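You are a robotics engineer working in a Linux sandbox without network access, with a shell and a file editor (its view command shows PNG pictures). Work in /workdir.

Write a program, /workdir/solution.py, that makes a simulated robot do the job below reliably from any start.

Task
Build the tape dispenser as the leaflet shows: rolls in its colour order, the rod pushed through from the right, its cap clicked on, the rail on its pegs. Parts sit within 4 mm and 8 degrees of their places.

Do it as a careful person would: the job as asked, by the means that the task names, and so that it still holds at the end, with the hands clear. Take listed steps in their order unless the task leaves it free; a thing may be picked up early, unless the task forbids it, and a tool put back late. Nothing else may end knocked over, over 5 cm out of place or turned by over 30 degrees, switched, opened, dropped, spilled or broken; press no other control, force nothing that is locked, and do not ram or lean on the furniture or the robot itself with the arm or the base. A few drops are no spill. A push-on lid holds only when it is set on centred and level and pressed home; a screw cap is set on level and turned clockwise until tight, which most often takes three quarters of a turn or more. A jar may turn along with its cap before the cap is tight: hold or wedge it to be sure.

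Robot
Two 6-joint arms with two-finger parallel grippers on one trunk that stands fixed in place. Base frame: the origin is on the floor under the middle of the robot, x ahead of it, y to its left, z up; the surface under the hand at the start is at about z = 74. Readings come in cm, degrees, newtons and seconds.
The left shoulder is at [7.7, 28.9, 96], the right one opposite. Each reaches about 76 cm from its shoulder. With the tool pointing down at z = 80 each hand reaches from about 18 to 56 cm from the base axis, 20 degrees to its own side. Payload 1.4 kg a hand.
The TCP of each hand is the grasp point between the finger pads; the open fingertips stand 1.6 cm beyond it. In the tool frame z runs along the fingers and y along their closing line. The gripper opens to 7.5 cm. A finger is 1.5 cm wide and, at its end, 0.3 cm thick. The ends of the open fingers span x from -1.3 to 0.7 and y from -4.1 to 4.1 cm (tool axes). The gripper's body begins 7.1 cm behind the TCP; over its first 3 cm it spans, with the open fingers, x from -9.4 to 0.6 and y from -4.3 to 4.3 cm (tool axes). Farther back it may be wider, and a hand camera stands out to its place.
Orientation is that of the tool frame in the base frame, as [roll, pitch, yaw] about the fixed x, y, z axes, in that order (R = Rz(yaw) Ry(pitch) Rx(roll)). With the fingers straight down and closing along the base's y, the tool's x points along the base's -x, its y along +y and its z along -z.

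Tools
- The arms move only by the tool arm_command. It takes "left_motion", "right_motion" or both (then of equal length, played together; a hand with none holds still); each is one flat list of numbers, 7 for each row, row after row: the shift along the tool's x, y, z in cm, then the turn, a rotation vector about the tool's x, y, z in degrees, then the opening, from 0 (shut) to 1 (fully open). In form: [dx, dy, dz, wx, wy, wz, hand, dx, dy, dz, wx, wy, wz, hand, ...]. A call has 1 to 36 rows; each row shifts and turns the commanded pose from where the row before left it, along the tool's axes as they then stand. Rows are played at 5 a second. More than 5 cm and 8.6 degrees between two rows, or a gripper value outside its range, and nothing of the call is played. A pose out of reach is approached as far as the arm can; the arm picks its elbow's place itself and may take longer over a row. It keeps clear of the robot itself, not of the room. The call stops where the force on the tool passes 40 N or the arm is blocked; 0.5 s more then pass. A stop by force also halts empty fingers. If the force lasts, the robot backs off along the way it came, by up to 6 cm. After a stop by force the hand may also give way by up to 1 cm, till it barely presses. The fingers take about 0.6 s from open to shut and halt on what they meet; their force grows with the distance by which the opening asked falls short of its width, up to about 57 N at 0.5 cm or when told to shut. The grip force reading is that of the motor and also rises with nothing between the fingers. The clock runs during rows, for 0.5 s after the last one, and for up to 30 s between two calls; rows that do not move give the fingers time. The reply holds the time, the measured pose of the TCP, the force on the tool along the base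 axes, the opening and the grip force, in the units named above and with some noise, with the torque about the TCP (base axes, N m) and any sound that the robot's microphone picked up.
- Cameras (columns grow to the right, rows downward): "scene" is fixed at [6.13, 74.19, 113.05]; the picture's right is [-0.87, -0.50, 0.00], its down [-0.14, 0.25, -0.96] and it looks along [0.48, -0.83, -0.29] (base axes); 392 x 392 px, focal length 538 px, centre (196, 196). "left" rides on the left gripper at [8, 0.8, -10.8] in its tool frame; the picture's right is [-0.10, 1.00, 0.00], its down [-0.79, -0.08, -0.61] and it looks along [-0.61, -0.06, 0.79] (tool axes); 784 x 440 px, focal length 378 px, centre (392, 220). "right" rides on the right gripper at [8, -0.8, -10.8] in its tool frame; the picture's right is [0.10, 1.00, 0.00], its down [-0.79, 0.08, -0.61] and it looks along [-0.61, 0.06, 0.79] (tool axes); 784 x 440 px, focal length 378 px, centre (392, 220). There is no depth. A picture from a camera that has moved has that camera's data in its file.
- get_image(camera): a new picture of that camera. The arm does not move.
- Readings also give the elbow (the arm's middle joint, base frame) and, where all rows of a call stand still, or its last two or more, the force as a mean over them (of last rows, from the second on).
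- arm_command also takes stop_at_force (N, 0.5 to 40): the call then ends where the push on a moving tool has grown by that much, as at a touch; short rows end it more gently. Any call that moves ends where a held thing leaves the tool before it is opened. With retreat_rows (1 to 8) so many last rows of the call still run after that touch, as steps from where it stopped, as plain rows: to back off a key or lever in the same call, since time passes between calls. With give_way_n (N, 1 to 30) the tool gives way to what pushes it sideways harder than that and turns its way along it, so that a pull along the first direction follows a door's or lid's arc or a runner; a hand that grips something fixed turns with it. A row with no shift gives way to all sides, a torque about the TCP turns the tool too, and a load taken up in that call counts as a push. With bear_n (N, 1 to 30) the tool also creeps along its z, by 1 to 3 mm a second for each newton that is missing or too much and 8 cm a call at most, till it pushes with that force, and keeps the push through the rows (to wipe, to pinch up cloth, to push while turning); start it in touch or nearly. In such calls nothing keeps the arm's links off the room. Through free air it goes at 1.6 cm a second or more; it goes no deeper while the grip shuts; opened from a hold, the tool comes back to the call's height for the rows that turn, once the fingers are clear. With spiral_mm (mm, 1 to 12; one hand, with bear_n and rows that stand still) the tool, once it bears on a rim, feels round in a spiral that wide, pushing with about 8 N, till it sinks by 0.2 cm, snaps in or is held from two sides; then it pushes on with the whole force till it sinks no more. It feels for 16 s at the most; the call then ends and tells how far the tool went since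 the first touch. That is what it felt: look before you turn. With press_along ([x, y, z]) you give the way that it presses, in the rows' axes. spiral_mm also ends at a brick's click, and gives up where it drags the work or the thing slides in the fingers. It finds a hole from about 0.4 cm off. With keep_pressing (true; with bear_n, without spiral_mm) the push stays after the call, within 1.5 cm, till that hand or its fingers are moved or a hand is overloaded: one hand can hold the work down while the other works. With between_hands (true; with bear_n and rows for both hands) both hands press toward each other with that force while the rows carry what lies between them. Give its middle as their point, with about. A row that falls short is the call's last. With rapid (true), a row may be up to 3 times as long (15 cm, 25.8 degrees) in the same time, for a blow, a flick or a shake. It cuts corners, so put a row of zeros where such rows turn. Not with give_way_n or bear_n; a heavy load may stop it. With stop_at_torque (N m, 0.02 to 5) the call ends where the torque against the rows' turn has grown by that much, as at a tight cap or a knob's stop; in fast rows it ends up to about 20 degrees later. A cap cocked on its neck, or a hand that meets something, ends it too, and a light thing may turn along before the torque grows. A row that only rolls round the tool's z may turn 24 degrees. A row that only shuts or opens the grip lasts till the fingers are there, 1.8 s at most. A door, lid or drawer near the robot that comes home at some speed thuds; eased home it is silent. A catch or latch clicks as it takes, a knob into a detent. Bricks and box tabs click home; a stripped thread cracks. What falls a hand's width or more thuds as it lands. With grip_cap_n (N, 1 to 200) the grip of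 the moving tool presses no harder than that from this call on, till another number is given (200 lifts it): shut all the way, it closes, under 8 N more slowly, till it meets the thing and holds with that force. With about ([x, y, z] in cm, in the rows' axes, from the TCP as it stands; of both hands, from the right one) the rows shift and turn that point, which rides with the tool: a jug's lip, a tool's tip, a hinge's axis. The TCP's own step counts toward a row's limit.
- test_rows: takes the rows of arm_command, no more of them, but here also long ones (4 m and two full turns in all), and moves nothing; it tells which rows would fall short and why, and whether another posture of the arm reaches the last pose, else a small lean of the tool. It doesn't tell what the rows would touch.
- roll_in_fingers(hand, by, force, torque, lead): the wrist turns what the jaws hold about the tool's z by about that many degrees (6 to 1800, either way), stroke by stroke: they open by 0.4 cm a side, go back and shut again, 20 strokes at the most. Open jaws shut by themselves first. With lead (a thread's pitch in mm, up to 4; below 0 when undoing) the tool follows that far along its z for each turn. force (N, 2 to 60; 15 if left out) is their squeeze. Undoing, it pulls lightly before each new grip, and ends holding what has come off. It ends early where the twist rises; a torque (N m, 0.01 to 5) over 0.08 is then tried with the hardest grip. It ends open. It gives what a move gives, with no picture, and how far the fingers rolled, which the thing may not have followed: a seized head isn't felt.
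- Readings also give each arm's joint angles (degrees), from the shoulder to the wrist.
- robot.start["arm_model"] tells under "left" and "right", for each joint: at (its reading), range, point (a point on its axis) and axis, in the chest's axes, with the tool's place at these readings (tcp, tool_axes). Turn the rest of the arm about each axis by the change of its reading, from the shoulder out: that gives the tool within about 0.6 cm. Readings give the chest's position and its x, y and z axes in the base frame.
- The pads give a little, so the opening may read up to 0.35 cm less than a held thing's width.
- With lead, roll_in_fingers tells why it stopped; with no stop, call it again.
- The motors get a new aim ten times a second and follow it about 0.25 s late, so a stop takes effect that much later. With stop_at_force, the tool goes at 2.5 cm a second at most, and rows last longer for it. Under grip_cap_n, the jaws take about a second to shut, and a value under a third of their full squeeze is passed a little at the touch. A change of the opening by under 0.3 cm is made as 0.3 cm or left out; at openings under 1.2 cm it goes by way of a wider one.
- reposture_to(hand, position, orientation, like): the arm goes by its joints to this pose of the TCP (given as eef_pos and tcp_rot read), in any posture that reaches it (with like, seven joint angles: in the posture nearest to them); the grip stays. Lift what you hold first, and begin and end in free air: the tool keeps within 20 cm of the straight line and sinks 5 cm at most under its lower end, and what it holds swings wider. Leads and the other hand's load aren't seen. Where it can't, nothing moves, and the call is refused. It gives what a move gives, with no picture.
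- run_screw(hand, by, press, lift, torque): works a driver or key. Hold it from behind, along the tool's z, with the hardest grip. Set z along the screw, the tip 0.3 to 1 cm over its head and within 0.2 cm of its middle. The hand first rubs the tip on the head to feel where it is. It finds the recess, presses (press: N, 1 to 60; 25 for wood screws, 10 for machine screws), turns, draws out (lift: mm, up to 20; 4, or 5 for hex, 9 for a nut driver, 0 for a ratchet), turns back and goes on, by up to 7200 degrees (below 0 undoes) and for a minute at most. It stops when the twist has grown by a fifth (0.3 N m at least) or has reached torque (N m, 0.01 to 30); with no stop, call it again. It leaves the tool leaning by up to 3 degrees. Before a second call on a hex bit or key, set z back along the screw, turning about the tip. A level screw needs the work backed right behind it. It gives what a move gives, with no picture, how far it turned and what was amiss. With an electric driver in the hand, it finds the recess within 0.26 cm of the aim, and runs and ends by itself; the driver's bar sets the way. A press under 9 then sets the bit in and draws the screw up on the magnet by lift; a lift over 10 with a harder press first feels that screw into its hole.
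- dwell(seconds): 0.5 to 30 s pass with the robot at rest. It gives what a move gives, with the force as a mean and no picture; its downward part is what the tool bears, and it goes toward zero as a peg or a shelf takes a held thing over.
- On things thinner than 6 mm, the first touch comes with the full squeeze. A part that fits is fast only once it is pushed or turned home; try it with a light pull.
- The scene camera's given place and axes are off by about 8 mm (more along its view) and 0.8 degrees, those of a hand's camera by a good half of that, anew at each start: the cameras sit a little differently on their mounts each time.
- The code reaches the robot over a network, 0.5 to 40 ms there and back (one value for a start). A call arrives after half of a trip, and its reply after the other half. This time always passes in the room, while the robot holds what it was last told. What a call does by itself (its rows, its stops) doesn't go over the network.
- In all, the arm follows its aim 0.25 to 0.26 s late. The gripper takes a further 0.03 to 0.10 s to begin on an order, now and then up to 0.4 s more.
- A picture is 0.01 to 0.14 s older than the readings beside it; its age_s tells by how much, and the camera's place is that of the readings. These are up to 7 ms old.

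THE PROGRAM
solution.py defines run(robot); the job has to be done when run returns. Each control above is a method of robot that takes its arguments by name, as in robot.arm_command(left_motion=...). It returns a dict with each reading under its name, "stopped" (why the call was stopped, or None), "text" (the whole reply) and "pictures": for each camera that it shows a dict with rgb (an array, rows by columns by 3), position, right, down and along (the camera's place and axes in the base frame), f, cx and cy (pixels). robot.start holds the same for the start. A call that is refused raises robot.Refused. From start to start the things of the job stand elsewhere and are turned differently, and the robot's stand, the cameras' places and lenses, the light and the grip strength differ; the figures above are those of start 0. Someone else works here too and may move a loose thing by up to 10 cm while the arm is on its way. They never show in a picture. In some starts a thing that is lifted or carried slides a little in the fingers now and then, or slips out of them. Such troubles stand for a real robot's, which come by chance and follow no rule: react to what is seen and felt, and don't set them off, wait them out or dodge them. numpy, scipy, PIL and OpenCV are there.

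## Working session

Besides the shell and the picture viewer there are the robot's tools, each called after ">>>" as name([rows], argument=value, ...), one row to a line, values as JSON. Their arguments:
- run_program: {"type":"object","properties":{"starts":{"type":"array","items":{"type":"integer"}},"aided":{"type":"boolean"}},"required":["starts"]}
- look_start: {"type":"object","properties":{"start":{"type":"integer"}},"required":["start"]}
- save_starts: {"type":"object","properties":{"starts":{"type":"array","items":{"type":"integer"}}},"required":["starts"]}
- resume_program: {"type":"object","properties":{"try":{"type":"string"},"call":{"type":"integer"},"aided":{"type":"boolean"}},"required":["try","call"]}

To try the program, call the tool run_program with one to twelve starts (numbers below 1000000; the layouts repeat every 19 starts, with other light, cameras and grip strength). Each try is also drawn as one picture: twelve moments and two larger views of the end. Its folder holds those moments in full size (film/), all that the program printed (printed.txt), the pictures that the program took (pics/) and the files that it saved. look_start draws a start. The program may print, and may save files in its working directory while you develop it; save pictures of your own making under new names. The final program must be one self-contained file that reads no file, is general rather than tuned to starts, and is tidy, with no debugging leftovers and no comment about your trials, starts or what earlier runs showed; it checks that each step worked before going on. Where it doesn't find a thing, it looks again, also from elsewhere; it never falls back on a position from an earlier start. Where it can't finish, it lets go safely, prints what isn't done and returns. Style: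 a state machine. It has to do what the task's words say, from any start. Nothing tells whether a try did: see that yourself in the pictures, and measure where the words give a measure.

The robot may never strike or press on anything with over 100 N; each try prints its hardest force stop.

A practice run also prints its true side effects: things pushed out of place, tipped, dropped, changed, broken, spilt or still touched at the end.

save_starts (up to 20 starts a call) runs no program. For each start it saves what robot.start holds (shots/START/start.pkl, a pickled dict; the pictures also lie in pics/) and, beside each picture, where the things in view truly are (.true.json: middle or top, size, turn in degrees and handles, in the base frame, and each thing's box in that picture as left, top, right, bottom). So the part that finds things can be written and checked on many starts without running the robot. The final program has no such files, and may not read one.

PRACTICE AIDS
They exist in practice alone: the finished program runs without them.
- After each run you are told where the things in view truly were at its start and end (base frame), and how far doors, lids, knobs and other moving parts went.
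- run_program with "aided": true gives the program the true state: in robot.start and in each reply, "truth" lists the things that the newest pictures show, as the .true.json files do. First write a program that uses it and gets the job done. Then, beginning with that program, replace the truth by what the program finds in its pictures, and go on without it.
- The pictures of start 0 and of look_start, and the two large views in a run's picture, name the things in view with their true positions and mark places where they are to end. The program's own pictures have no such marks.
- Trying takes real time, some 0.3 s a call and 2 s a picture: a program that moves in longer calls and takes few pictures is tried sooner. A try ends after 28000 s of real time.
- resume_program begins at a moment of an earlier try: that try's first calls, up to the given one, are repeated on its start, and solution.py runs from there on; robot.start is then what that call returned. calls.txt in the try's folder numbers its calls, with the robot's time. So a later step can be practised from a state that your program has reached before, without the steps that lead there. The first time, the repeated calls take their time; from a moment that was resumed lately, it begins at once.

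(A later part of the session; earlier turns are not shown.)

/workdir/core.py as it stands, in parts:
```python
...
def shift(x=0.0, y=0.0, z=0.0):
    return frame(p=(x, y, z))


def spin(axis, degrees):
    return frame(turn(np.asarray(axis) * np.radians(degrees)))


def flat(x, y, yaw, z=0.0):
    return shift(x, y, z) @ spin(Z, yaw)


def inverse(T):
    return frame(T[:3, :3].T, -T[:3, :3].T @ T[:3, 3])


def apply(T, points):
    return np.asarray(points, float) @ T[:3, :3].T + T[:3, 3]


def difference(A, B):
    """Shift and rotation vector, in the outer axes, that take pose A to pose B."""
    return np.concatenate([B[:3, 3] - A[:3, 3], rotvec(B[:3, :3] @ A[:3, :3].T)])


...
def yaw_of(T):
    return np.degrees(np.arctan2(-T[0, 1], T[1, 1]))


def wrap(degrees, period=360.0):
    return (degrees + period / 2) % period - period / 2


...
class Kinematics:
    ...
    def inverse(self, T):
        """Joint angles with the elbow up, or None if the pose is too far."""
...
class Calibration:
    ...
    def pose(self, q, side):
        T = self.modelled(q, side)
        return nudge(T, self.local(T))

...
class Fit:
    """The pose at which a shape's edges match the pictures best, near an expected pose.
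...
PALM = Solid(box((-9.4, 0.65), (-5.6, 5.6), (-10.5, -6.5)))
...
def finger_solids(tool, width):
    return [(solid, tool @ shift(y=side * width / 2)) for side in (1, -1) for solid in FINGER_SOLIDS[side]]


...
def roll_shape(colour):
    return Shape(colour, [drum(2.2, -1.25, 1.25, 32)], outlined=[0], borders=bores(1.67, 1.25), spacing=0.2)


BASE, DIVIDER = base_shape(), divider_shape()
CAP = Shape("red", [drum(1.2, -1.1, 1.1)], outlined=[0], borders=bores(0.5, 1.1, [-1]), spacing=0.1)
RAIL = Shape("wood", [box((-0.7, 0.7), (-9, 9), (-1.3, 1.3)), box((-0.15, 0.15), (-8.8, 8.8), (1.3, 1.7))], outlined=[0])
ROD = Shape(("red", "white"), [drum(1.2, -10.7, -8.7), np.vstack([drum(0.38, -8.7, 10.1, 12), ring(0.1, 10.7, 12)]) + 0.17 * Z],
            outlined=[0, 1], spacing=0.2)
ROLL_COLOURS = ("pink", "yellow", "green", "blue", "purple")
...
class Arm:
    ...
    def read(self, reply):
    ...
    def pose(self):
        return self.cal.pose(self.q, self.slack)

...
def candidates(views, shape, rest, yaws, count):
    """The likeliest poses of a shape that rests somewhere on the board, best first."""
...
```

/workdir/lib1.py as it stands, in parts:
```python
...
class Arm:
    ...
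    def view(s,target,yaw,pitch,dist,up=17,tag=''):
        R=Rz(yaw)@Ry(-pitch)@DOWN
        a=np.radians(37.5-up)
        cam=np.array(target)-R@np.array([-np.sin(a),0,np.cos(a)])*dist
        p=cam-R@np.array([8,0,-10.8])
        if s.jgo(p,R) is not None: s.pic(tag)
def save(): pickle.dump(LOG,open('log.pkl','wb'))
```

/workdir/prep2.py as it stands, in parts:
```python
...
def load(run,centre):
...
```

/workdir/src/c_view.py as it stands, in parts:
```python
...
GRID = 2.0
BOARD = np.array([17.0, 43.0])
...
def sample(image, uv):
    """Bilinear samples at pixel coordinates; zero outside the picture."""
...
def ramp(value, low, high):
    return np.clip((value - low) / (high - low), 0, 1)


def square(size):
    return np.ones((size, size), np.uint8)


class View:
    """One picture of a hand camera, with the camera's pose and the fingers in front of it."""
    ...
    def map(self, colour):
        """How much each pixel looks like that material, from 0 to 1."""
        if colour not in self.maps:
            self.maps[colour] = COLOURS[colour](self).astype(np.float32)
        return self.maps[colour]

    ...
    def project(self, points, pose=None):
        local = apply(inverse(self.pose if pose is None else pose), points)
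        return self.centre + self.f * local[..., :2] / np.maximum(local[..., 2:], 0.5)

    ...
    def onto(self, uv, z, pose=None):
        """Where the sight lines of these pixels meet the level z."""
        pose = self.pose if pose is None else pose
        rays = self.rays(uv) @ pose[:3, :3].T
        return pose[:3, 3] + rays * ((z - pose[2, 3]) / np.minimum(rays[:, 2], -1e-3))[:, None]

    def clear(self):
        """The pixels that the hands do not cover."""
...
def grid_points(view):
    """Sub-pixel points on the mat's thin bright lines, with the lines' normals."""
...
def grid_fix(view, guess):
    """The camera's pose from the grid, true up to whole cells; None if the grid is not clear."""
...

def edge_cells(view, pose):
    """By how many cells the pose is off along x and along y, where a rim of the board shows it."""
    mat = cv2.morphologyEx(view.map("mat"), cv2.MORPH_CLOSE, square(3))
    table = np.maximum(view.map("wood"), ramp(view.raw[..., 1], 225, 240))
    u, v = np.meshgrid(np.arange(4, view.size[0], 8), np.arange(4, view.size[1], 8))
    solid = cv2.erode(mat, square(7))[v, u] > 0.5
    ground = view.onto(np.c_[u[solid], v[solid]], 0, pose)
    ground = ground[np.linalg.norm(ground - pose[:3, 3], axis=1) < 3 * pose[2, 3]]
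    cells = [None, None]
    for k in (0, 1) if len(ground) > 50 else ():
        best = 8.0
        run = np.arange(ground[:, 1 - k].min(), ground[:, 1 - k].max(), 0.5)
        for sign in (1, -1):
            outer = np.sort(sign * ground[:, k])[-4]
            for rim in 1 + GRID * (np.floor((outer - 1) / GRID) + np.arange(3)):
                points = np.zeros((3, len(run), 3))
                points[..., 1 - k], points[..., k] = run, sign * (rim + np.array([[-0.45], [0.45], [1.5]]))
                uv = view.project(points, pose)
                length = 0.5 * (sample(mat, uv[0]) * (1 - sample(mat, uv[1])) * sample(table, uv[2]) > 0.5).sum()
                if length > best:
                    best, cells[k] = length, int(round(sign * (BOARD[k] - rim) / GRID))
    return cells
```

```bash
cd /workdir && cat src/g_find.py x2.py dbg.py build.py prep2.py
```

```text
# ---------------------------------------------------------------- finding things

CELL = 0.5


def occupancy(views, points, colour):
    """For each point: it has that colour in the pictures that see it, and none shows the mat behind it."""
    total, count, empty = np.zeros((3, len(points)), np.float32)
    for view in views:
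        uv = view.project(points)
        seen = sample(view.clear(), uv) * ((points - view.pose[:3, 3]) @ view.pose[:3, 2] > 3)
        total += seen * sample(view.map(colour), uv)
        empty = np.maximum(empty, seen * sample(view.map("mat"), uv))
        count += seen
    return total / np.maximum(count, 1) * (1 - empty)


def template(shape, rest):
    """Weighted probes (point, colour, weight) inside and round a shape that lies in a resting pose."""
    probes = []
    for solid, colour in zip(shape.solids, shape.colours):
        points = apply(rest, solid.points)
        low, high = points.min(0), points.max(0)
        xs, ys, zs = (np.linspace(a, b, 2 * int(np.clip((b - a) / 1.5, 1, 7)) + 1)[1::2] for a, b in zip(low, high))
        inside = box(xs, ys, zs)
        inside[:, :2] += (inside[:, :2] - (low + high)[:2] / 2) * 0.1
        zs = zs[len(zs) // 2:]
        around = np.vstack([box((low[0] - 1, high[0] + 1), ys, zs), box(xs, (low[1] - 1, high[1] + 1), zs)])
        probes += [(p, colour, 1 / len(inside)) for p in inside] + [(p, colour, -0.8 / len(around)) for p in around]
    return probes


def candidates(views, shape, rest, yaws, count):
    """The likeliest poses of a shape that rests somewhere on the board, best first."""
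    xs, ys = (np.arange(-half - 2, half + 2, CELL) for half in BOARD)
    plane, layers, pad = box(xs, ys, (0,)), {}, 30
    probes = template(shape, rest)
    for point, colour, _ in probes:
        key = colour, round(point[2] / CELL)
        if key not in layers:
            layers[key] = np.pad(occupancy(views, plane + key[1] * CELL * Z, colour).reshape(len(xs), len(ys)), pad)
    scores = np.zeros((len(yaws), len(xs), len(ys)), np.float32)
    for score, yaw in zip(scores, yaws):
        cells = np.rint(apply(spin(Z, yaw), [p for p, _, _ in probes]) / CELL).astype(int)
        for (i, j, k), (_, colour, weight) in zip(cells + [pad, pad, 0], probes):
            score += weight / len(shape.colours) * layers[colour, k][i:i + len(xs), j:j + len(ys)]
    best, found = scores.max(0), []
    while len(found) < count and best.max() > 0.15:
        i, j = np.unravel_index(best.argmax(), best.shape)
        found.append(flat(xs[i], ys[j], yaws[scores[:, i, j].argmax()]) @ rest)
        best[max(i - 3, 0):i + 4, max(j - 3, 0):j + 4] = 0
    return found


def leaflet_orders(view):
    """The colour orders, left to right, of the rows of five rolls that the leaflet shows in a picture."""
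    u, v = np.meshgrid(np.arange(view.size[0]), np.arange(view.size[1]))
    ground = view.onto(np.c_[u.ravel(), v.ravel()], 0).reshape(*u.shape, 3)
    paper = cv2.blur(view.map("white"), (61, 61)) > 0.25
    region = (ground[..., 0] > BOARD[0] + 3) & paper & (view.clear() > 0)
    patches = []
    for colour in ROLL_COLOURS:
        mask = cv2.morphologyEx(((view.map(colour) > 0.5) & region).astype(np.uint8), cv2.MORPH_CLOSE, square(3))
        _, _, stats, centres = cv2.connectedComponentsWithStats(cv2.morphologyEx(mask, cv2.MORPH_OPEN, square(3)))
        patches.append([centres[i + 1] for i in np.argsort(-stats[1:, 4])[:5] if stats[i + 1, 4] > 25])
    orders = []
    for row in map(np.array, itertools.product(*patches)):
        if np.ptp(row, axis=0).max() < 160:
            rays = view.rays(row) @ view.pose[:3, :3].T
            order = np.argsort(-np.arctan2(rays[:, 1], rays[:, 0]))
            steps = np.diff(row[order], axis=0)
            if np.linalg.norm(steps - steps.mean(0), axis=1).max() < 0.4 * np.linalg.norm(steps.mean(0)):
                orders.append(tuple(ROLL_COLOURS[i] for i in order))
    return orders


import pickle,time
np.set_printoptions(precision=2,suppress=True,linewidth=200)
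def run(robot):
    arms=[Arm(robot,h) for h in('left','right')];V=[]
    for a in arms:
        a.find_mount(View(robot.start['pictures'][a.hand]));print(a.mount is not None)
    print(arms[0].kin.limits.T,arms[0].kin.wrist_in_tool)
    for a in arms:
        a.swing(a.kin.inverse(shift(28,24*a.side,101)@tool_axes(0,-5)),0.0)
    for a in arms:
        v=a.look();V.append(v);print(a.hand,v.fixed,a.cal.value[18:])
    for a in arms:
        for x,y,z,yaw,pitch in((-8,26,22,0,-10),(-8,8,24,0,-10),(2,14,22,-45,0),(0,30,18,-85,10),(-5,30,24,0,0)):
            T=shift(x,y*a.side,z)@tool_axes(yaw*a.side,pitch);q=a.joints(T)
            if q is None: print('no',x,y);continue
            why=a.swing(q);v=a.look();v.fingers+=arms[1-arms.index(a)].solids();V.append(v);print(a.hand,why,v.fixed,a.cal.rest[:3],leaflet_orders(v))
    pickle.dump([(v.raw.astype(np.uint8),v.f,v.pose,v.fixed,v.fingers) for v in V],open('views.pkl','wb'),protocol=4) if 0 else None
    pickle.dump([dict(rgb=v.raw.astype(np.uint8),f=v.f,pose=v.pose,fixed=v.fixed,tool=v.tool) for v in V],open('views.pkl','wb'))
    a=arms[0]
    if abs(a.cal.value[18]-33.3)<0.9:
      for yaw,pitch in((0,0),(0,25),(-90,0),(-90,30),(180-1e-3,0),(-135,0)):
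        out=[]
        for y in(-5,5,15,25,35):
            far=shift(32,y,80)@tool_axes(yaw,pitch);here=a.kin.forward(a.aim);s=inverse(here)@far
            rows=[*s[:3,3],*np.degrees(rotvec(s[:3,:3])),1]
            for k in range(20): rows+=[*(far[:3,:3].T@[-1,0,0]),0,0,0,1]
            t=robot.test_rows(left_motion=[float(r) for r in rows])['text']
            import re
            m=re.search(r'\(row (\d+): ([^;]*)',t);out.append((33-int(m.group(1)),m.group(2)[-12:]) if m else None)
        print(yaw,pitch,out)
from core import *
from PIL import Image
from mont import mont
import pickle,json
np.set_printoptions(precision=2,suppress=True,linewidth=200)
def rpy(a): return (spin(Z,a[2])@spin(Y,a[1])@spin(X,a[0]))[:3,:3]
def overlay(view,items,zoom=2,crop=None,others=(),pad=25):
    im=cv2.resize(view.raw.astype(np.uint8),None,fx=zoom,fy=zoom,interpolation=cv2.INTER_CUBIC)
    allp=[]
    for shape,pose in items:
        p,n,o=shape.edges(view,pose,others)
        if not len(p): continue
        uv=view.project(apply(pose,p));allp.append(uv)
        off,sc=edge_candidates(view,shape.colours,uv,n,o,4)
        val=(sc*np.exp(-.5*(off/1.2)**2)).max(1)
        for q,w in zip(uv,val):
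            cv2.circle(im,(int(round((q[0]*zoom-.5)*16)),int(round((q[1]*zoom-.5)*16))),20,(0,255,0) if w>0.2 else (255,0,255),-1,cv2.LINE_AA,4)
    if crop is True and allp:
        a=np.vstack(allp);lo=np.maximum(a.min(0)-pad,0);hi=a.max(0)+pad;crop=(*lo,*hi)
    if crop is not None and crop is not True:
        x0,y0,x1,y1=[int(c*zoom) for c in crop];im=im[y0:y1,x0:x1]
    return Image.fromarray(im)
def finger_shape(width,outer,inner,tip):
    b=[]
    for s in (1,-1):
        o=np.array(outer)*[1,s,1]+[0,s*width/2,0];i=np.array(inner)*[1,s,1]+[0,s*width/2,0];t=np.array(tip)*[1,s,1]+[0,s*width/2,0]
        b+= [(o[::-s],X),(i[::s],-s*Y),(t[::s],X)]
    return Shape('dark',[box((0,.1),(0,.1),(-30,-29))],borders=b,spacing=0.15)
import glob,sys
parts=sorted(glob.glob('/workdir/src/[a-y]_*.py'))
def source(): return ''.join(open(p).read() for p in parts)
if __name__=='__main__':
    s=source()
    open('/workdir/core.py','w').write(s)
    extra=''.join('\n\n'+open(f).read() for f in sys.argv[1:])
    open('/workdir/solution.py','w').write(s.rstrip()+'\n'+extra)
from dbg import *
def load(run,centre):
    L=[l for l in pickle.load(open(run+'/log.pkl','rb')) if l['kind']=='pic']
    st=pickle.load(open('shots/%s/start.pkl'%run.split('start')[1],'rb'))
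    out=[];mount={};cal={}
    for l in L:
        v=View(l['pic']);h=l['hand'];read=frame(l['R'],l['p'])
        if h not in mount:
            v.pose=inverse(read)@v.given
            f=Fit(finger_outline(l['w']),np.eye(4),[.45,.45,.45,.4,.4,.4],[v]);mount[h]=inverse(f.pose)@v.pose
            cal[h]=Calibration(Kinematics(st,h),(*centre,74.8));print(h,mount[h][:3,3],f.support)
        c=cal[h];g=c.pose(l['q'],0)@mount[h]
        T=grid_fix(v,g)
        if T is None: v.pose=g;note='none'
        else:
            cells=edge_cells(v,T)
            cand=[shift(2*i,2*j)@T for i in (-1,0,1) for j in (-1,0,1) if cells[0] in (None,i) and cells[1] in (None,j)] or [T]
            m=c.misfit(l['q'],0,[P@inverse(mount[h]) for P in cand]);T=cand[m.argmin()]
            v.pose=T;v.fixed=True;note='%s %s %s'%(cells,np.sort(m)[:2],difference(g,T)[:3])
            c.learn(l['q'],0,T@inverse(mount[h]))
        v.tool=v.pose@inverse(mount[h]);v.fingers=hand_solids(v.tool,l['w']);v.tag=l['tag'];v.maps={}
        out.append(v);print(len(out)-1,l['tag'],note)
    return out
if __name__=='__main__':
    V=load('runs/005_start11',(33.3,4.5));pickle.dump(V,open('v/V11.pkl','wb'))
```

View /workdir/start0/pics/000_scene.png

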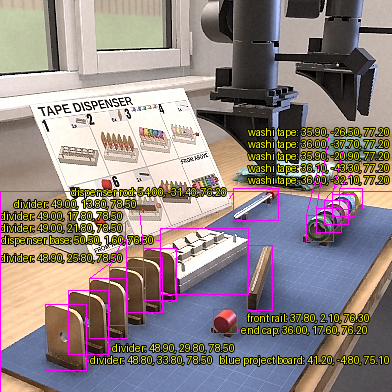

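```bash
cd /workdir && ls runs runs/011_start8 runs/011_start8/pics shots/0 shots/0/pics && cat runs/011_start8/printed.txt | head -30 && cat mont.py && python3 -c "
import json
for f in ['shots/0/pics/000_scene.true.json']:
    import glob
print(glob.glob('shots/0/**/*.json',recursive=True))
"
```

```text
runs:
002_start1
003_start0
004_start11
005_start11
006_start7
006_start9
007_start18
008_start7
009_start11
010_start7
011_start0
011_start11
011_start5
011_start8

runs/011_start8:
calls.txt
film
film.png
pics
printed.txt
solution.py
views.pkl

runs/011_start8/pics:
000_left.json
000_left.png
000_right.json
000_right.png
000_scene.json
000_scene.png
003_left.json
003_left.png
004_right.json
004_right.png
007_left.json
007_left.png
009_left.json
009_left.png
012_left.json
012_left.png
014_left.json
014_left.png
017_right.json
017_right.png
019_right.json
019_right.png
022_right.json
022_right.png
024_right.json
024_right.png

shots/0:
pics
start.pkl

shots/0/pics:
000_left.json
000_left.png
000_left.true.json
000_right.json
000_right.png
000_right.true.json
000_scene.json
000_scene.png
000_scene.true.json
True
True
[[-148.  -88.    2.  -88.    2. -118.]
 [ 173.  118.  175.   88.  178.  118.]] [ -4.4    0.01 -16.63]
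left False [36.   0.  74.8  0. ]
right True [34.03  0.35 74.8  -0.79]
left None False [0. 0. 0.] []
no -8 8
left None False [0. 0. 0.] []
left None False [0. 0. 0.] []
left None False [0. 0. 0.] [('pink', 'yellow', 'green', 'blue', 'purple'), ('pink', 'yellow', 'green', 'blue', 'purple')]
right None True [ 0.03  0.02 -0.05] []
no -8 8
right None True [ 0.04 -0.01 -0.01] [('pink', 'yellow', 'green', 'blue', 'purple')]
right None True [-0.03  0.03  0.02] [('pink', 'yellow', 'green', 'blue', 'purple'), ('pink', 'yellow', 'green', 'blue', 'purple')]
right None True [0.04 0.04 0.09] [('pink', 'yellow', 'green', 'blue', 'purple'), ('pink', 'yellow', 'green', 'blue', 'purple')]
import sys
from PIL import Image, ImageDraw
def mont(files,out,cols,scale=1.0,labels=None):
    ims=[Image.open(f).convert('RGB') if isinstance(f,str) else f for f in files]
    ims=[i.resize((int(i.width*scale),int(i.height*scale)),Image.LANCZOS) for i in ims]
    w=max(i.width for i in ims);h=max(i.height for i in ims)
    rows=(len(ims)+cols-1)//cols
    M=Image.new('RGB',(w*cols,h*rows))
    for k,i in enumerate(ims):
        M.paste(i,((k%cols)*w,(k//cols)*h))
        if labels: ImageDraw.Draw(M).text(((k%cols)*w+3,(k//cols)*h+3),str(labels[k]),fill=(255,0,0))
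    M.save(out)
if __name__=='__main__':
    fs=sys.argv[4:]
    mont(fs,sys.argv[1],int(sys.argv[2]),float(sys.argv[3]),[f.split('/')[-1] for f in fs])
['shots/0/pics/000_left.json', 'shots/0/pics/000_scene.json', 'shots/0/pics/000_scene.true.json', 'shots/0/pics/000_right.true.json', 'shots/0/pics/000_left.true.json', 'shots/0/pics/000_right.json']
```

```bash
cd /workdir && python3 mont.py v/a.png 2 0.8 runs/011_start8/pics/0{00,03,07,09,12,14}_left.png && python3 -c "
import json
print(json.dumps(json.load(open('shots/0/pics/000_scene.true.json')))[:3000])
print(open('shots/0/pics/000_scene.json').read())"
```

```text
{"time_s": 0.0, "things": [{"name": "dispenser base", "centre": [50.5, 1.6, 76.8], "size": [20.0, 9.6, 4.1], "yaw": -95.0, "tilt": 0, "foot_top_z": [74.8, 78.9], "box": [160, 228, 248, 294]}, {"name": "divider", "centre": [48.8, 33.8, 78.5], "size": [0.5, 5.6, 7.4], "yaw": -89.0, "tilt": 0, "foot_top_z": [74.8, 82.2], "box": [45, 304, 86, 370]}, {"name": "divider", "centre": [48.9, 29.8, 78.5], "size": [0.5, 5.6, 7.4], "yaw": -89.0, "tilt": 0, "foot_top_z": [74.8, 82.2], "box": [68, 290, 108, 354]}, {"name": "divider", "centre": [48.9, 25.8, 78.5], "size": [0.5, 5.6, 7.4], "yaw": -89.0, "tilt": 0, "foot_top_z": [74.8, 82.2], "box": [89, 278, 127, 338]}, {"name": "divider", "centre": [49.0, 21.8, 78.5], "size": [0.5, 5.6, 7.4], "yaw": -89.0, "tilt": 0, "foot_top_z": [74.8, 82.2], "box": [109, 267, 145, 325]}, {"name": "divider", "centre": [49.0, 17.8, 78.5], "size": [0.5, 5.6, 7.4], "yaw": -89.0, "tilt": 0, "foot_top_z": [74.8, 82.2], "box": [126, 257, 162, 312]}, {"name": "divider", "centre": [49.0, 13.8, 78.5], "size": [0.5, 5.6, 7.4], "yaw": -89.0, "tilt": 0, "foot_top_z": [74.8, 82.2], "box": [143, 248, 176, 300]}, {"name": "washi tape", "centre":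 [36.0, -32.1, 77.2], "size": [4.4, 4.4, 2.5], "yaw": -176.0, "tilt": 90, "foot_top_z": [75.0, 79.4], "box": [324, 200, 348, 224]}, {"name": "washi tape", "centre": [36.1, -43.3, 77.2], "size": [4.4, 4.4, 2.5], "yaw": -176.0, "tilt": 90, "foot_top_z": [75.0, 79.4], "box": [339, 188, 362, 209]}, {"name": "washi tape", "centre": [35.9, -20.9, 77.2], "size": [4.4, 4.4, 2.5], "yaw": -176.0, "tilt": 90, "foot_top_z": [75.0, 79.4], "box": [306, 215, 333, 241]}, {"name": "washi tape", "centre": [36.0, -37.7, 77.2], "size": [4.4, 4.4, 2.5], "yaw": -176.0, "tilt": 90, "foot_top_z": [75.0, 79.4], "box": [332, 194, 355, 216]}, {"name": "washi tape", "centre": [35.9, -26.5, 77.2], "size": [4.4, 4.4, 2.5], "yaw": -176.0, "tilt": 90, "foot_top_z": [75.0, 79.4], "box": [316, 208, 341, 232]}, {"name": "dispenser rod", "centre": [54.0, -31.4, 76.2], "size": [2.4, 2.4, 21.4], "yaw": -96.0, "tilt": 90, "foot_top_z": [75.0, 77.4], "box": [233, 188, 278, 220]}, {"name": "front rail", "centre": [37.8, 2.1, 76.3], "size": [18.0, 1.4, 3.0], "yaw": 106.0, "tilt": 0, "foot_top_z": [74.8, 77.8], "box": [247, 245, 272, 310]}, {"name": "end cap", "centre": [36.0, 17.6, 76.2], "size": [2.4, 2.4, 2.2], "yaw": -89.0, "tilt": 89, "foot_top_z": [75.0, 77.4], "box": [213, 309, 237, 333]}, {"name": "blue project board", "centre": [41.2, -4.8, 75.1], "size": [86.0, 34.0, 2.2], "yaw": -89.0, "tilt": 0, "foot_top_z": [74.0, 76.2], "box": [0, 191, 392, 392]}]}
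{"position": [6.13, 74.19, 113.05], "right": [-0.8653, -0.5012, 0.0], "down": [-0.1445, 0.2494, -0.9576], "along": [0.4799, -0.8286, -0.2882], "f": 538.5, "cx": 196.0, "cy": 196.0, "age_s": 0.055}
```

View /workdir/v/a.png

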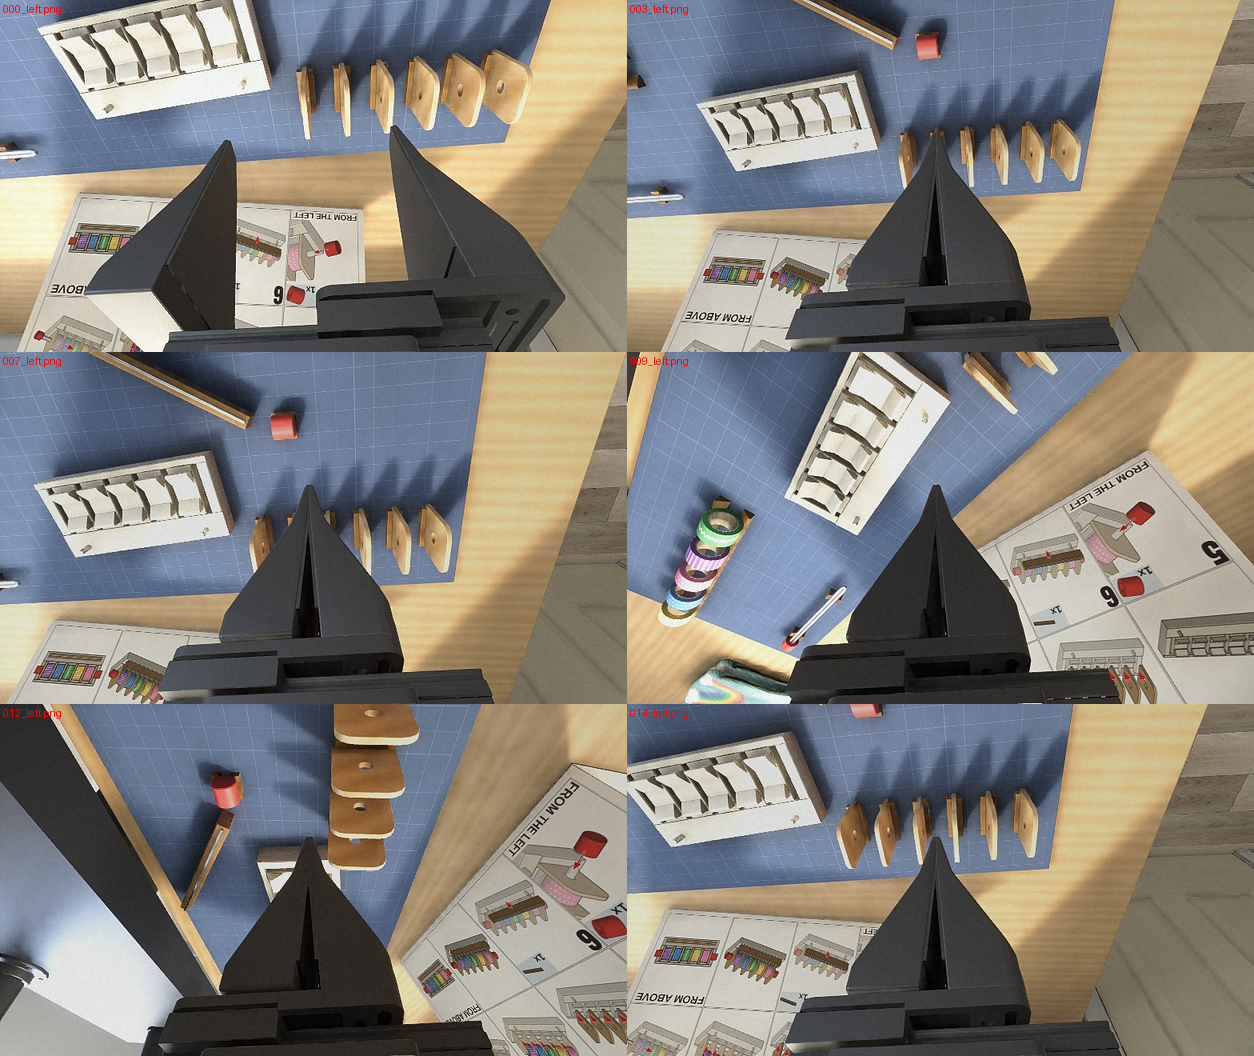

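```bash
cd /workdir && python3 build.py && cat > t13.py <<'EOF'
from dbg import *
def loadviews(s,run='011'):
    out=[]
    for d in pickle.load(open('runs/%s_start%d/views.pkl'%(run,s),'rb')):
        v=View(dict(rgb=d['rgb'],f=d['f'],cx=392,cy=220,right=[1,0,0],down=[0,1,0],along=[0,0,1],position=[0,0,0]))
        v.pose,v.fixed,v.tool=d['pose'],d['fixed'],d['tool'];v.fingers=finger_solids(v.tool,0)+[(PALM,v.tool)]
        out.append(v)
    return out
if __name__=='__main__':
  for s in (8,0,5,11):
    for i,v in enumerate(loadviews(s)):
        uv,n=grid_points(v);T=grid_fix(v,v.pose)
        print(s,i,v.fixed,len(uv),None if T is None else (difference(v.pose,T)*[1,1,1,57,57,57],edge_cells(v,T)))
EOF
python3 t13.py
```

```text
8 0 False 5494 (array([ 0.84,  0.08,  0.41, -0.29,  3.05,  0.89]), [2, None])
8 1 True 5758 (array([-0.,  0., -0., -0., -0.,  0.]), [0, 0])
8 2 False 6315 (array([ 1.04, -0.07,  0.42, -0.35,  3.  ,  0.91]), [2, None])
8 3 False 6305 (array([0.63, 0.23, 0.33, 0.67, 2.68, 0.69]), [2, None])
8 4 False 3705 (array([ 0.56,  0.09, -0.49, -1.43,  3.37,  0.78]), [2, None])
8 5 False 3322 (array([ 0.87, -0.16,  0.38, -1.16,  2.43,  1.07]), [2, None])
8 6 True 7741 (array([-0., -0., -0.,  0., -0.,  0.]), [0, 0])
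8 7 True 6941 (array([-0., -0., -0.,  0., -0., -0.]), [0, None])
8 8 True 4885 (array([-0., -0.,  0.,  0., -0.,  0.]), [0, None])
8 9 True 5555 (array([-0., -0., -0.,  0., -0., -0.]), [0, 0])
0 0 True 7666 (array([-0., -0., -0., -0., -0.,  0.]), [0, 0])
0 1 False 7046 (array([-0.08, -0.72, -0.41, -0.06, -2.16, -1.23]), [-3, None])
0 2 True 9047 (array([ 0.,  0., -0., -0., -0., -0.]), [None, 0])
0 3 True 4494 (array([-0., -0.,  0.,  0., -0.,  0.]), [0, None])
0 4 True 5589 (array([ 0.,  0.,  0., -0.,  0., -0.]), [None, 0])
0 5 True 7057 (array([-0.,  0.,  0., -0., -0., -0.]), [0, 0])
0 6 True 4730 (array([ 0.,  0., -0., -0.,  0., -0.]), [0, None])
0 7 True 5002 (array([-0.,  0., -0., -0., -0., -0.]), [None, None])
5 0 True 7496 (array([-0., -0., -0.,  0., -0., -0.]), [0, 0])
5 1 False 6463 (array([-0.56,  0.6 , -0.33, -1.65, -1.47, -2.91]), [-3, None])
5 2 True 4584 (array([ 0.,  0., -0., -0.,  0., -0.]), [0, None])
5 3 True 6224 (array([-0., -0.,  0.,  0., -0.,  0.]), [0, 0])
5 4 True 6243 (array([-0., -0., -0.,  0., -0.,  0.]), [0, 0])
5 5 True 4650 (array([ 0., -0., -0.,  0.,  0.,  0.]), [0, None])
5 6 True 4728 (array([-0.,  0., -0.,  0., -0., -0.]), [0, 0])
11 0 True 6201 (array([-0.,  0., -0., -0., -0., -0.]), [0, 0])
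11 1 True 3493 (array([-0., -0., -0.,  0., -0.,  0.]), [0, 0])
11 2 True 6899 (array([ 0.,  0., -0., -0.,  0., -0.]), [0, 0])
11 3 True 8515 (array([ 0.,  0., -0., -0.,  0., -0.]), [0, 0])
11 4 True 6466 (array([ 0., -0.,  0.,  0.,  0., -0.]), [0, None])
11 5 True 4253 (array([ 0.,  0., -0., -0.,  0., -0.]), [0, None])
11 6 True 4469 (array([ 0., -0.,  0.,  0.,  0.,  0.]), [0, 0])
11 7 True 6147 (array([-0.,  0.,  0., -0., -0., -0.]), [0, 0])
11 8 True 3891 (array([ 0., -0.,  0.,  0.,  0.,  0.]), [0, None])
11 9 True 3992 (array([ 0., -0.,  0.,  0.,  0.,  0.]), [0, 0])
```

```bash
cd /workdir && cat > t14.py <<'EOF'
from t13 import *
for s,i in ((8,0),(8,5),(0,1),(5,1)):
    v=loadviews(s)[i];T=grid_fix(v,v.pose)
    mat=v.map('mat');wood=v.map('wood')
    u,w=np.meshgrid(np.arange(4,784,4),np.arange(4,440,4));ok=cv2.erode(mat,square(5))[w,u]>.5
    g=v.onto(np.c_[u[ok],w[ok]],0,T)
    print(s,i,np.sort(g[:,1])[[0,3,10,30,-30,-10,-4,-1]],np.sort(g[:,0])[[0,3,10,30,-30,-10,-4,-1]])
    Image.fromarray(np.dstack([mat,wood,mat*0]).__mul__(255).astype(np.uint8)).save('v/m%d_%d.png'%(s,i))
EOF
python3 t14.py; python3 mont.py v/a.png 2 0.7 v/m8_0.png v/m8_5.png v/m0_1.png v/m5_1.png; python3 - <<'EOF'
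import json,glob
for s in range(19):
    for t in json.load(open('/workdir/shots/%d/pics/000_scene.true.json'%s))['things']:
        if 'board' in t['name'] : print(s,t['centre'],t['size'],t['yaw'],end=' | ')
        if 'base' in t['name'] or 'rail' in t['name']: print(t['name'][-4:],t['centre'][:2],t['yaw'],end=' | ')
    print()
EOF
```

```text
8 0 [-28.24 -27.44 -26.28 -24.32  42.3   42.46  42.52  42.57] [-16.04 -15.94 -15.74 -15.45  12.2   12.31  12.35  12.38]
8 5 [-18.97 -18.12 -17.3  -15.87  42.34  42.48  42.53  42.57] [-10.51 -10.42 -10.23  -9.96  12.3   12.38  12.41  12.44]
0 1 [-57.72 -56.05 -54.39 -50.8   23.2   25.03  25.97  26.92] [-10.84 -10.81 -10.8  -10.74  59.61  68.37  69.98  70.15]
5 1 [-61.96 -60.7  -57.79 -48.49  20.88  22.31  22.88  23.44] [-10.84 -10.82 -10.79 -10.75  40.22  65.5   66.85  67.12]
base [50.5, 1.6] -95.0 | rail [37.8, 2.1] 106.0 | 0 [41.2, -4.8, 75.1] [86.0, 34.0, 2.2] -89.0 | 
base [38.3, -3.0] 150.0 | rail [23.3, -1.8] -91.0 | 1 [31.8, -3.4, 75.1] [86.0, 34.0, 2.2] -91.0 | 
base [42.4, 16.4] -110.0 | rail [26.1, 11.8] 60.0 | 2 [32.0, 13.6, 75.1] [86.0, 34.0, 2.2] -90.0 | 
base [36.9, -11.3] -90.0 | rail [24.0, 4.9] -59.0 | 3 [33.4, -2.5, 75.1] [86.0, 34.0, 2.2] -90.0 | 
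base [53.1, 7.2] 103.0 | rail [35.0, 18.8] -69.0 | 4 [41.7, 8.4, 75.1] [86.0, 34.0, 2.2] -90.0 | 
base [49.4, 2.8] -178.0 | rail [32.9, -9.7] -89.0 | 5 [41.7, -5.5, 75.1] [86.0, 34.0, 2.2] -89.0 | 
base [37.6, 14.1] -144.0 | rail [22.9, 21.3] -99.0 | 6 [33.0, 8.2, 75.1] [86.0, 34.0, 2.2] -90.0 | 
base [38.0, -2.9] -90.0 | rail [29.2, -2.7] 92.0 | 7 [32.7, -4.5, 75.1] [86.0, 34.0, 2.2] -90.0 | 
base [34.9, 4.6] 97.0 | rail [21.7, 11.1] 61.0 | 8 [32.3, 0.1, 75.1] [86.0, 34.0, 2.2] -88.0 | 
base [44.4, 1.4] -131.0 | rail [27.4, 3.7] 122.0 | 9 [38.2, 0.3, 75.1] [86.0, 34.0, 2.2] -89.0 | 
base [47.5, 2.9] 99.0 | rail [29.7, -7.5] -11.0 | 10 [36.1, 1.3, 75.1] [86.0, 34.0, 2.2] -90.0 | 
base [38.6, 6.0] -90.0 | rail [23.0, 17.5] -81.0 | 11 [33.3, 4.5, 75.1] [86.0, 34.0, 2.2] -90.0 | 
base [37.3, 4.7] -23.0 | rail [21.4, -5.8] -97.0 | 12 [32.4, -0.5, 75.1] [86.0, 34.0, 2.2] -90.0 | 
base [34.2, 10.3] 125.0 | rail [22.1, 11.8] -90.0 | 13 [30.6, 10.3, 75.1] [86.0, 34.0, 2.2] -90.0 | 
base [43.4, -3.4] 103.0 | rail [24.5, -2.9] 66.0 | 14 [32.6, -8.4, 75.1] [86.0, 34.0, 2.2] -90.0 | 
base [37.6, 13.8] 99.0 | rail [21.2, 14.3] -64.0 | 15 [32.2, 13.1, 75.1] [86.0, 34.0, 2.2] -90.0 | 
base [39.3, 12.4] -75.0 | rail [26.3, 6.3] 97.0 | 16 [31.9, 10.2, 75.1] [86.0, 34.0, 2.2] -89.0 | 
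base [43.2, -5.8] 71.0 | rail [31.7, -11.7] -93.0 | 17 [38.1, -9.6, 75.1] [86.0, 34.0, 2.2] -89.0 | 
base [43.8, -12.8] -91.0 | rail [21.9, -6.3] 102.0 | 18 [32.7, -9.3, 75.1] [86.0, 34.0, 2.2] -91.0 | 
```

View /workdir/v/a.png

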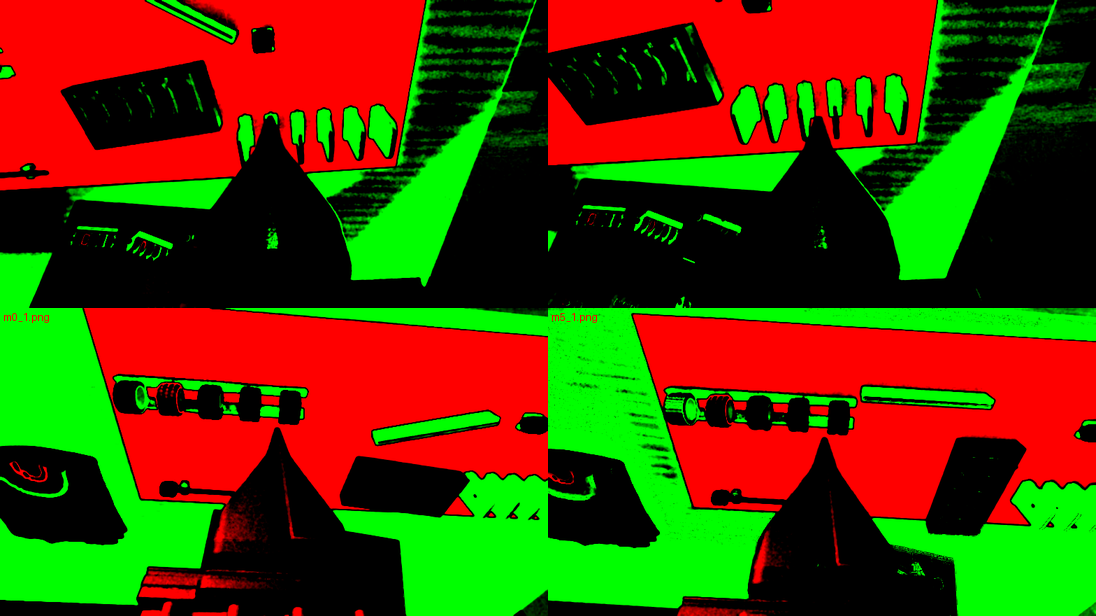

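```bash
cd /workdir && python3 - <<'EOF'
s=open('src/c_view.py').read()
i=s.index('def edge_cells')
s=s[:i]+'''def edge_cells(view, pose):
    """By how many cells the pose is off along x and along y, where a rim of the board shows it."""
    mat = cv2.morphologyEx(view.map("mat"), cv2.MORPH_CLOSE, square(3)) * view.clear()
    table = ramp(view.warm, -0.1, 0.1) * view.clear()
    _, labels, stats, _ = cv2.connectedComponentsWithStats((cv2.erode(mat, square(7)) > 0.5).astype(np.uint8))
    u, v = np.meshgrid(np.arange(4, view.size[0], 8), np.arange(4, view.size[1], 8))
    solid = (labels[v, u] > 0) & (stats[labels[v, u], 4] > 2500)
    ground = view.onto(np.c_[u[solid], v[solid]], 0, pose)
    ground = ground[np.linalg.norm(ground - pose[:3, 3], axis=1) < 3 * pose[2, 3]]
    cells = [None, None]
    for k in (0, 1) if len(ground) > 50 else ():
        best = 8.0
        run = np.arange(ground[:, 1 - k].min(), ground[:, 1 - k].max(), 0.5)
        for sign in (1, -1):
            outer = np.sort(sign * ground[:, k])[-4]
            for rim in 1 + GRID * (np.floor((outer - 1) / GRID) + np.arange(3)):
                points = np.zeros((3, len(run), 3))
                points[..., 1 - k], points[..., k] = run, sign * (rim + np.array([[-0.45], [0.45], [1.5]]))
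                uv = view.project(points, pose)
                length = 0.5 * (sample(mat, uv[0]) * (1 - sample(mat, uv[1])) * sample(table, uv[2]) > 0.5).sum()
                if length > best:
                    best, cells[k] = length, int(round(sign * (BOARD[k] - rim) / GRID))
    return cells


'''
open('src/c_view.py','w').write(s)
EOF
python3 build.py; python3 t13.py | awk '{print $1,$2,$3,$(NF-1),$NF}' | column -c 200
cat > t15.py <<'EOF'
from t13 import *
import time
def truth(s):
    th=json.load(open('shots/%d/pics/000_scene.true.json'%s))['things']
    b=[t for t in th if 'board' in t['name']][0];B=inverse(flat(b['centre'][0],b['centre'][1],b['yaw']+90,74.8))
    return [(t['name'],apply(B,t['centre']),wrap(t['yaw']-b['yaw'])) for t in th]
if __name__=='__main__':
 for s in (11,0,5):
    V=[v for v in loadviews(s) if v.fixed];print('start',s,len(V))
    for t in truth(s):print('  ',*t)
    for name,shape,rest,yaws,n,spread in [('base',BASE,shift(),np.arange(0,180,5),2,[.7,.7,0,0,0,4]),('rail',RAIL,shift(z=1.3),np.arange(0,180,5),3,[.5,.7,0,0,0,4]),('rod',ROD,shift(z=1.4),np.arange(0,360,5),2,[.5,.7,.1,0,0,4]),
        ('cap',CAP,shift(z=1.4),[0],3,[.4,.4,.1,0,0,10]),('div',DIVIDER,shift(z=3.7),[0],9,[.5,.4,.05,1,0,3])]+[(c,roll_shape(c),shift(z=2.4),[0],2,[.4,.4,.1,0,0,5]) for c in ROLL_COLOURS]:
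        t0=time.time();C=candidates(V,shape,rest,yaws,n);t1=time.time()
        for T in C:
            for TT in ([T,T@spin(Z,180)] if name=='base' else [T]):
                f=Fit(shape,TT,spread,V);print(name,TT[:2,3],round(yaw_of(TT)),'->',f.pose[:3,3],'%.1f'%yaw_of(f.pose),'%.2f'%f.support,f.count)
        print('   t %.2f %.2f'%(t1-t0,time.time()-t1))
EOF
python3 t15.py | head -120
```

```text
start 11 10
   dispenser base [5.3 1.5 2. ] 0.0
   divider [ 8.  38.5  3.7] 0.0
   divider [ 8.  34.5  3.7] 0.0
   divider [ 8.  30.5  3.7] 0.0
   divider [ 8.  26.5  3.7] 0.0
   divider [ 8.  22.5  3.7] 0.0
   divider [ 8.  18.5  3.7] 0.0
   washi tape [ -5.6 -27.2   2.4] -90.0
   washi tape [ -5.6 -38.4   2.4] -90.0
   washi tape [ -5.5 -16.    2.4] -90.0
   washi tape [ -5.6 -32.8   2.4] -90.0
   washi tape [ -5.5 -21.6   2.4] -90.0
   dispenser rod [ 12.4 -26.7   1.4] -1.0
   front rail [-10.3  13.    1.5] 9.0
   end cap [-5.  22.5  1.4] 0.0
   blue project board [0.  0.  0.3] 0.0
base [5.5 1. ] 0 -> [5.36 1.44 0.  ] -0.0 1.00 2479
base [5.5 1. ] 180 -> [5.37 1.45 0.  ] 180.0 0.90 2158
base [ 5.5 -1.5] 0 -> [ 5.36 -1.97  0.  ] -0.1 0.70 2455
base [ 5.5 -1.5] 180 -> [ 5.37 -1.95  0.  ] 180.0 0.60 2126
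   t 0.13 0.37
rail [-5.  43.5] 90 -> [-4.85 43.65  1.3 ] 90.0 0.47 373
rail [-18. -13.] 0 -> [-17.69 -12.25   1.3 ] 0.0 0.70 425
rail [ 2.5 43.5] 90 -> [ 2.78 43.65  1.3 ] 90.0 0.43 533
   t 0.09 0.10
rod [ 12.5 -27. ] 0 -> [ 12.48 -26.69   1.42] -0.0 0.95 1193
rod [ 14.5 -26.5] -15 -> [ 14.4  -26.94   1.3 ] -11.2 0.30 1215
   t 0.08 0.13
cap [-5.5 22. ] 0 -> [-5.   22.44  1.39] -0.1 0.92 626
cap [ 12.5 -37. ] 0 -> [ 12.6  -36.39   1.3 ] -3.2 0.78 539
cap [ -7.  -28.5] 0 -> [ -6.69 -28.58   1.39] 2.9 0.04 658
   t 0.01 0.11
div [ 8.5 26.5] 0 -> [ 7.97 26.48  3.71] 0.1 0.85 676
div [ 8.5 18.5] 0 -> [ 8.   18.48  3.6 ] -0.4 0.65 973
div [ 8.  22.5] 0 -> [ 7.97 22.49  3.72] -0.0 0.81 875
div [ 7.5 34.5] 0 -> [ 7.98 34.49  3.7 ] 0.1 0.83 759
div [ 8.5 30.5] 0 -> [ 7.99 30.47  3.7 ] -0.2 0.78 844
div [ 7.5 38.5] 0 -> [ 7.98 38.49  3.67] 0.2 0.76 784
div [-10.5  44. ] 0 -> [-10.48  43.23   3.69] 0.2 0.15 260
div [16.  44.5] 0 -> [15.93 43.26  3.68] -0.8 0.13 762
div [-10.5 -45. ] 0 -> [-10.93 -44.74   3.7 ] 0.1 0.02 369
   t 0.04 0.35
pink [ -6.5 -27. ] 0 -> [ -5.54 -27.22   2.42] 0.1 0.69 647
pink [ -8.5 -27.5] 0 -> [ -8.03 -27.22   2.45] -0.5 0.20 543
   t 0.05 0.07
yellow [ -6.5 -39. ] 0 -> [ -5.5  -38.52   2.27] 2.4 0.59 558
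yellow [ 17.5 -41.5] 0 -> [ 17.69 -41.51   2.41] -0.5 0.03 505
   t 0.06 0.06
green [ -6.5 -16. ] 0 -> [ -5.51 -16.02   2.42] 0.1 0.85 1000
green [ -4.5 -15.5] 0 -> [ -5.51 -16.02   2.42] 0.1 0.85 999
   t 0.05 0.09
blue [ -5. -33.] 0 -> [ -5.52 -32.84   2.43] -0.4 0.76 510
blue [ -3.  -32.5] 0 -> [ -3.59 -32.93   2.41] 0.8 0.20 515
   t 0.09 0.07
purple [ -6. -21.] 0 -> [ -5.52 -21.62   2.43] -0.1 0.73 804
purple [ -8.5 -21.5] 0 -> [ -9.35 -21.62   2.41] -1.2 0.22 629
   t 0.06 0.08
start 0 7
   dispenser base [9.41 6.24 2.  ] -6.0
   divider [ 8.27 38.46  3.7 ] 0.0
   divider [ 8.3  34.46  3.7 ] 0.0
   divider [ 8.23 30.46  3.7 ] 0.0
   divider [ 8.26 26.46  3.7 ] 0.0
   divider [ 8.19 22.46  3.7 ] 0.0
   divider [ 8.12 18.46  3.7 ] 0.0
   washi tape [ -5.68 -27.21   2.4 ] -87.0
   washi tape [ -5.77 -38.41   2.4 ] -87.0
   washi tape [ -5.58 -16.01   2.4 ] -87.0
   washi tape [ -5.77 -32.8    2.4 ] -87.0
   washi tape [ -5.68 -21.6    2.4 ] -87.0
   dispenser rod [ 12.33 -26.82   1.4 ] -7.0
   front rail [-3.28  6.96  1.5 ] -165.0
   end cap [-4.81 22.49  1.4 ] 0.0
   blue project board [-0.   0.   0.3] 0.0
base [9. 6.] 175 -> [9.33 6.29 0.  ] 174.1 0.89 1384
base [9. 6.] -5 -> [9.33 6.29 0.  ] -5.9 0.95 1655
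base [9.  2.5] 175 -> [8.97 2.88 0.  ] 174.0 0.64 1449
base [9.  2.5] -5 -> [8.98 2.88 0.  ] -5.9 0.72 1708
   t 0.08 0.24
rail [-7.5 43.5] 90 -> [-6.85 43.67  1.3 ] 90.0 0.44 326
rail [-3.5  6.5] 15 -> [-3.31  6.89  1.3 ] 15.7 0.87 693
rail [-3.5 43.5] 90 -> [-2.85 43.67  1.3 ] 90.0 0.43 386
   t 0.06 0.08
rod [ 12.5 -27. ] 0 -> [ 12.58 -26.71   1.3 ] 0.0 0.96 573
rod [-4.  12.5] -170 -> [-4.04 12.75  1.44] -174.3 0.31 1111
   t 0.05 0.08
cap [-5.  22.5] 0 -> [-5.   22.45  1.41] -0.5 0.92 476
cap [ 12.5 -36.5] 0 -> [ 12.58 -36.4    1.31] -4.6 0.92 214
cap [ -7.5 -28.5] 0 -> [ -6.96 -28.69   1.4 ] -2.9 0.00 388
   t 0.01 0.07
div [ 6. 34.] 0 -> [ 7.08 34.23  3.71] 1.0 0.70 453
div [ 8.  34.5] 0 -> [ 8.   34.5   3.69] 0.3 0.91 429
div [ 8.5 38.5] 0 -> [ 8.03 38.51  3.68] 0.4 0.80 588
div [ 8.  30.5] 0 -> [ 8.01 30.47  3.69] -0.4 0.84 295
div [ 8.5 22.5] 0 -> [ 7.97 22.49  3.71] -0.5 0.73 521
div [ 6.5 38. ] 0 -> [ 6.79 38.02  3.66] 0.7 0.66 588
div [-16.5 -45. ] 0 -> [-16.46 -45.03   3.7 ] 0.0 0.00 134
div [-14.  44.] 0 -> [-14.06  43.25   3.69] -0.1 0.23 212
div [ 15.  -44.5] 0 -> [ 15.02 -43.45   3.68] -0.9 0.35 243
   t 0.03 0.22
pink [ -6. -27.] 0 -> [ -5.53 -27.22   2.44] 0.0 0.94 334
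pink [ -4. -27.] 0 -> [ -4.86 -27.23   2.48] 1.0 0.37 334
   t 0.04 0.04
yellow [ -6.  -38.5] 0 -> [ -5.51 -38.47   2.38] -0.5 0.69 273
yellow [ -4. -39.] 0 -> [ -4.51 -38.49   2.39] 5.8 0.26 292
   t 0.04 0.04
green [ -5. -16.] 0 -> [ -5.53 -16.     2.4 ] 0.2 0.85 373
green [ -7. -16.] 0 -> [ -5.65 -15.97   2.35] 2.9 0.80 380
   t 0.04 0.05
blue [ -5.5 -33. ] 0 -> [ -5.54 -32.83   2.43] 0.0 0.81 267
blue [ -3.5 -33. ] 0 -> [ -4.14 -32.85   2.39] 0.8 0.28 266
   t 0.06 0.04
purple [ -5.5 -21. ] 0 -> [ -5.53 -21.62   2.41] -0.1 0.84 347
purple [ -8.5 -21.5] 0 -> [ -8.89 -21.55   2.35] -3.1 0.20 298
   t 0.04 0.05
start 5 6
   dispenser base [7.84 8.16 2.  ] -89.0
   divider [ 7.97 38.47  3.7 ] 0.0
   divider [ 8.   34.47  3.7 ] 0.0bash: column: command not found
```

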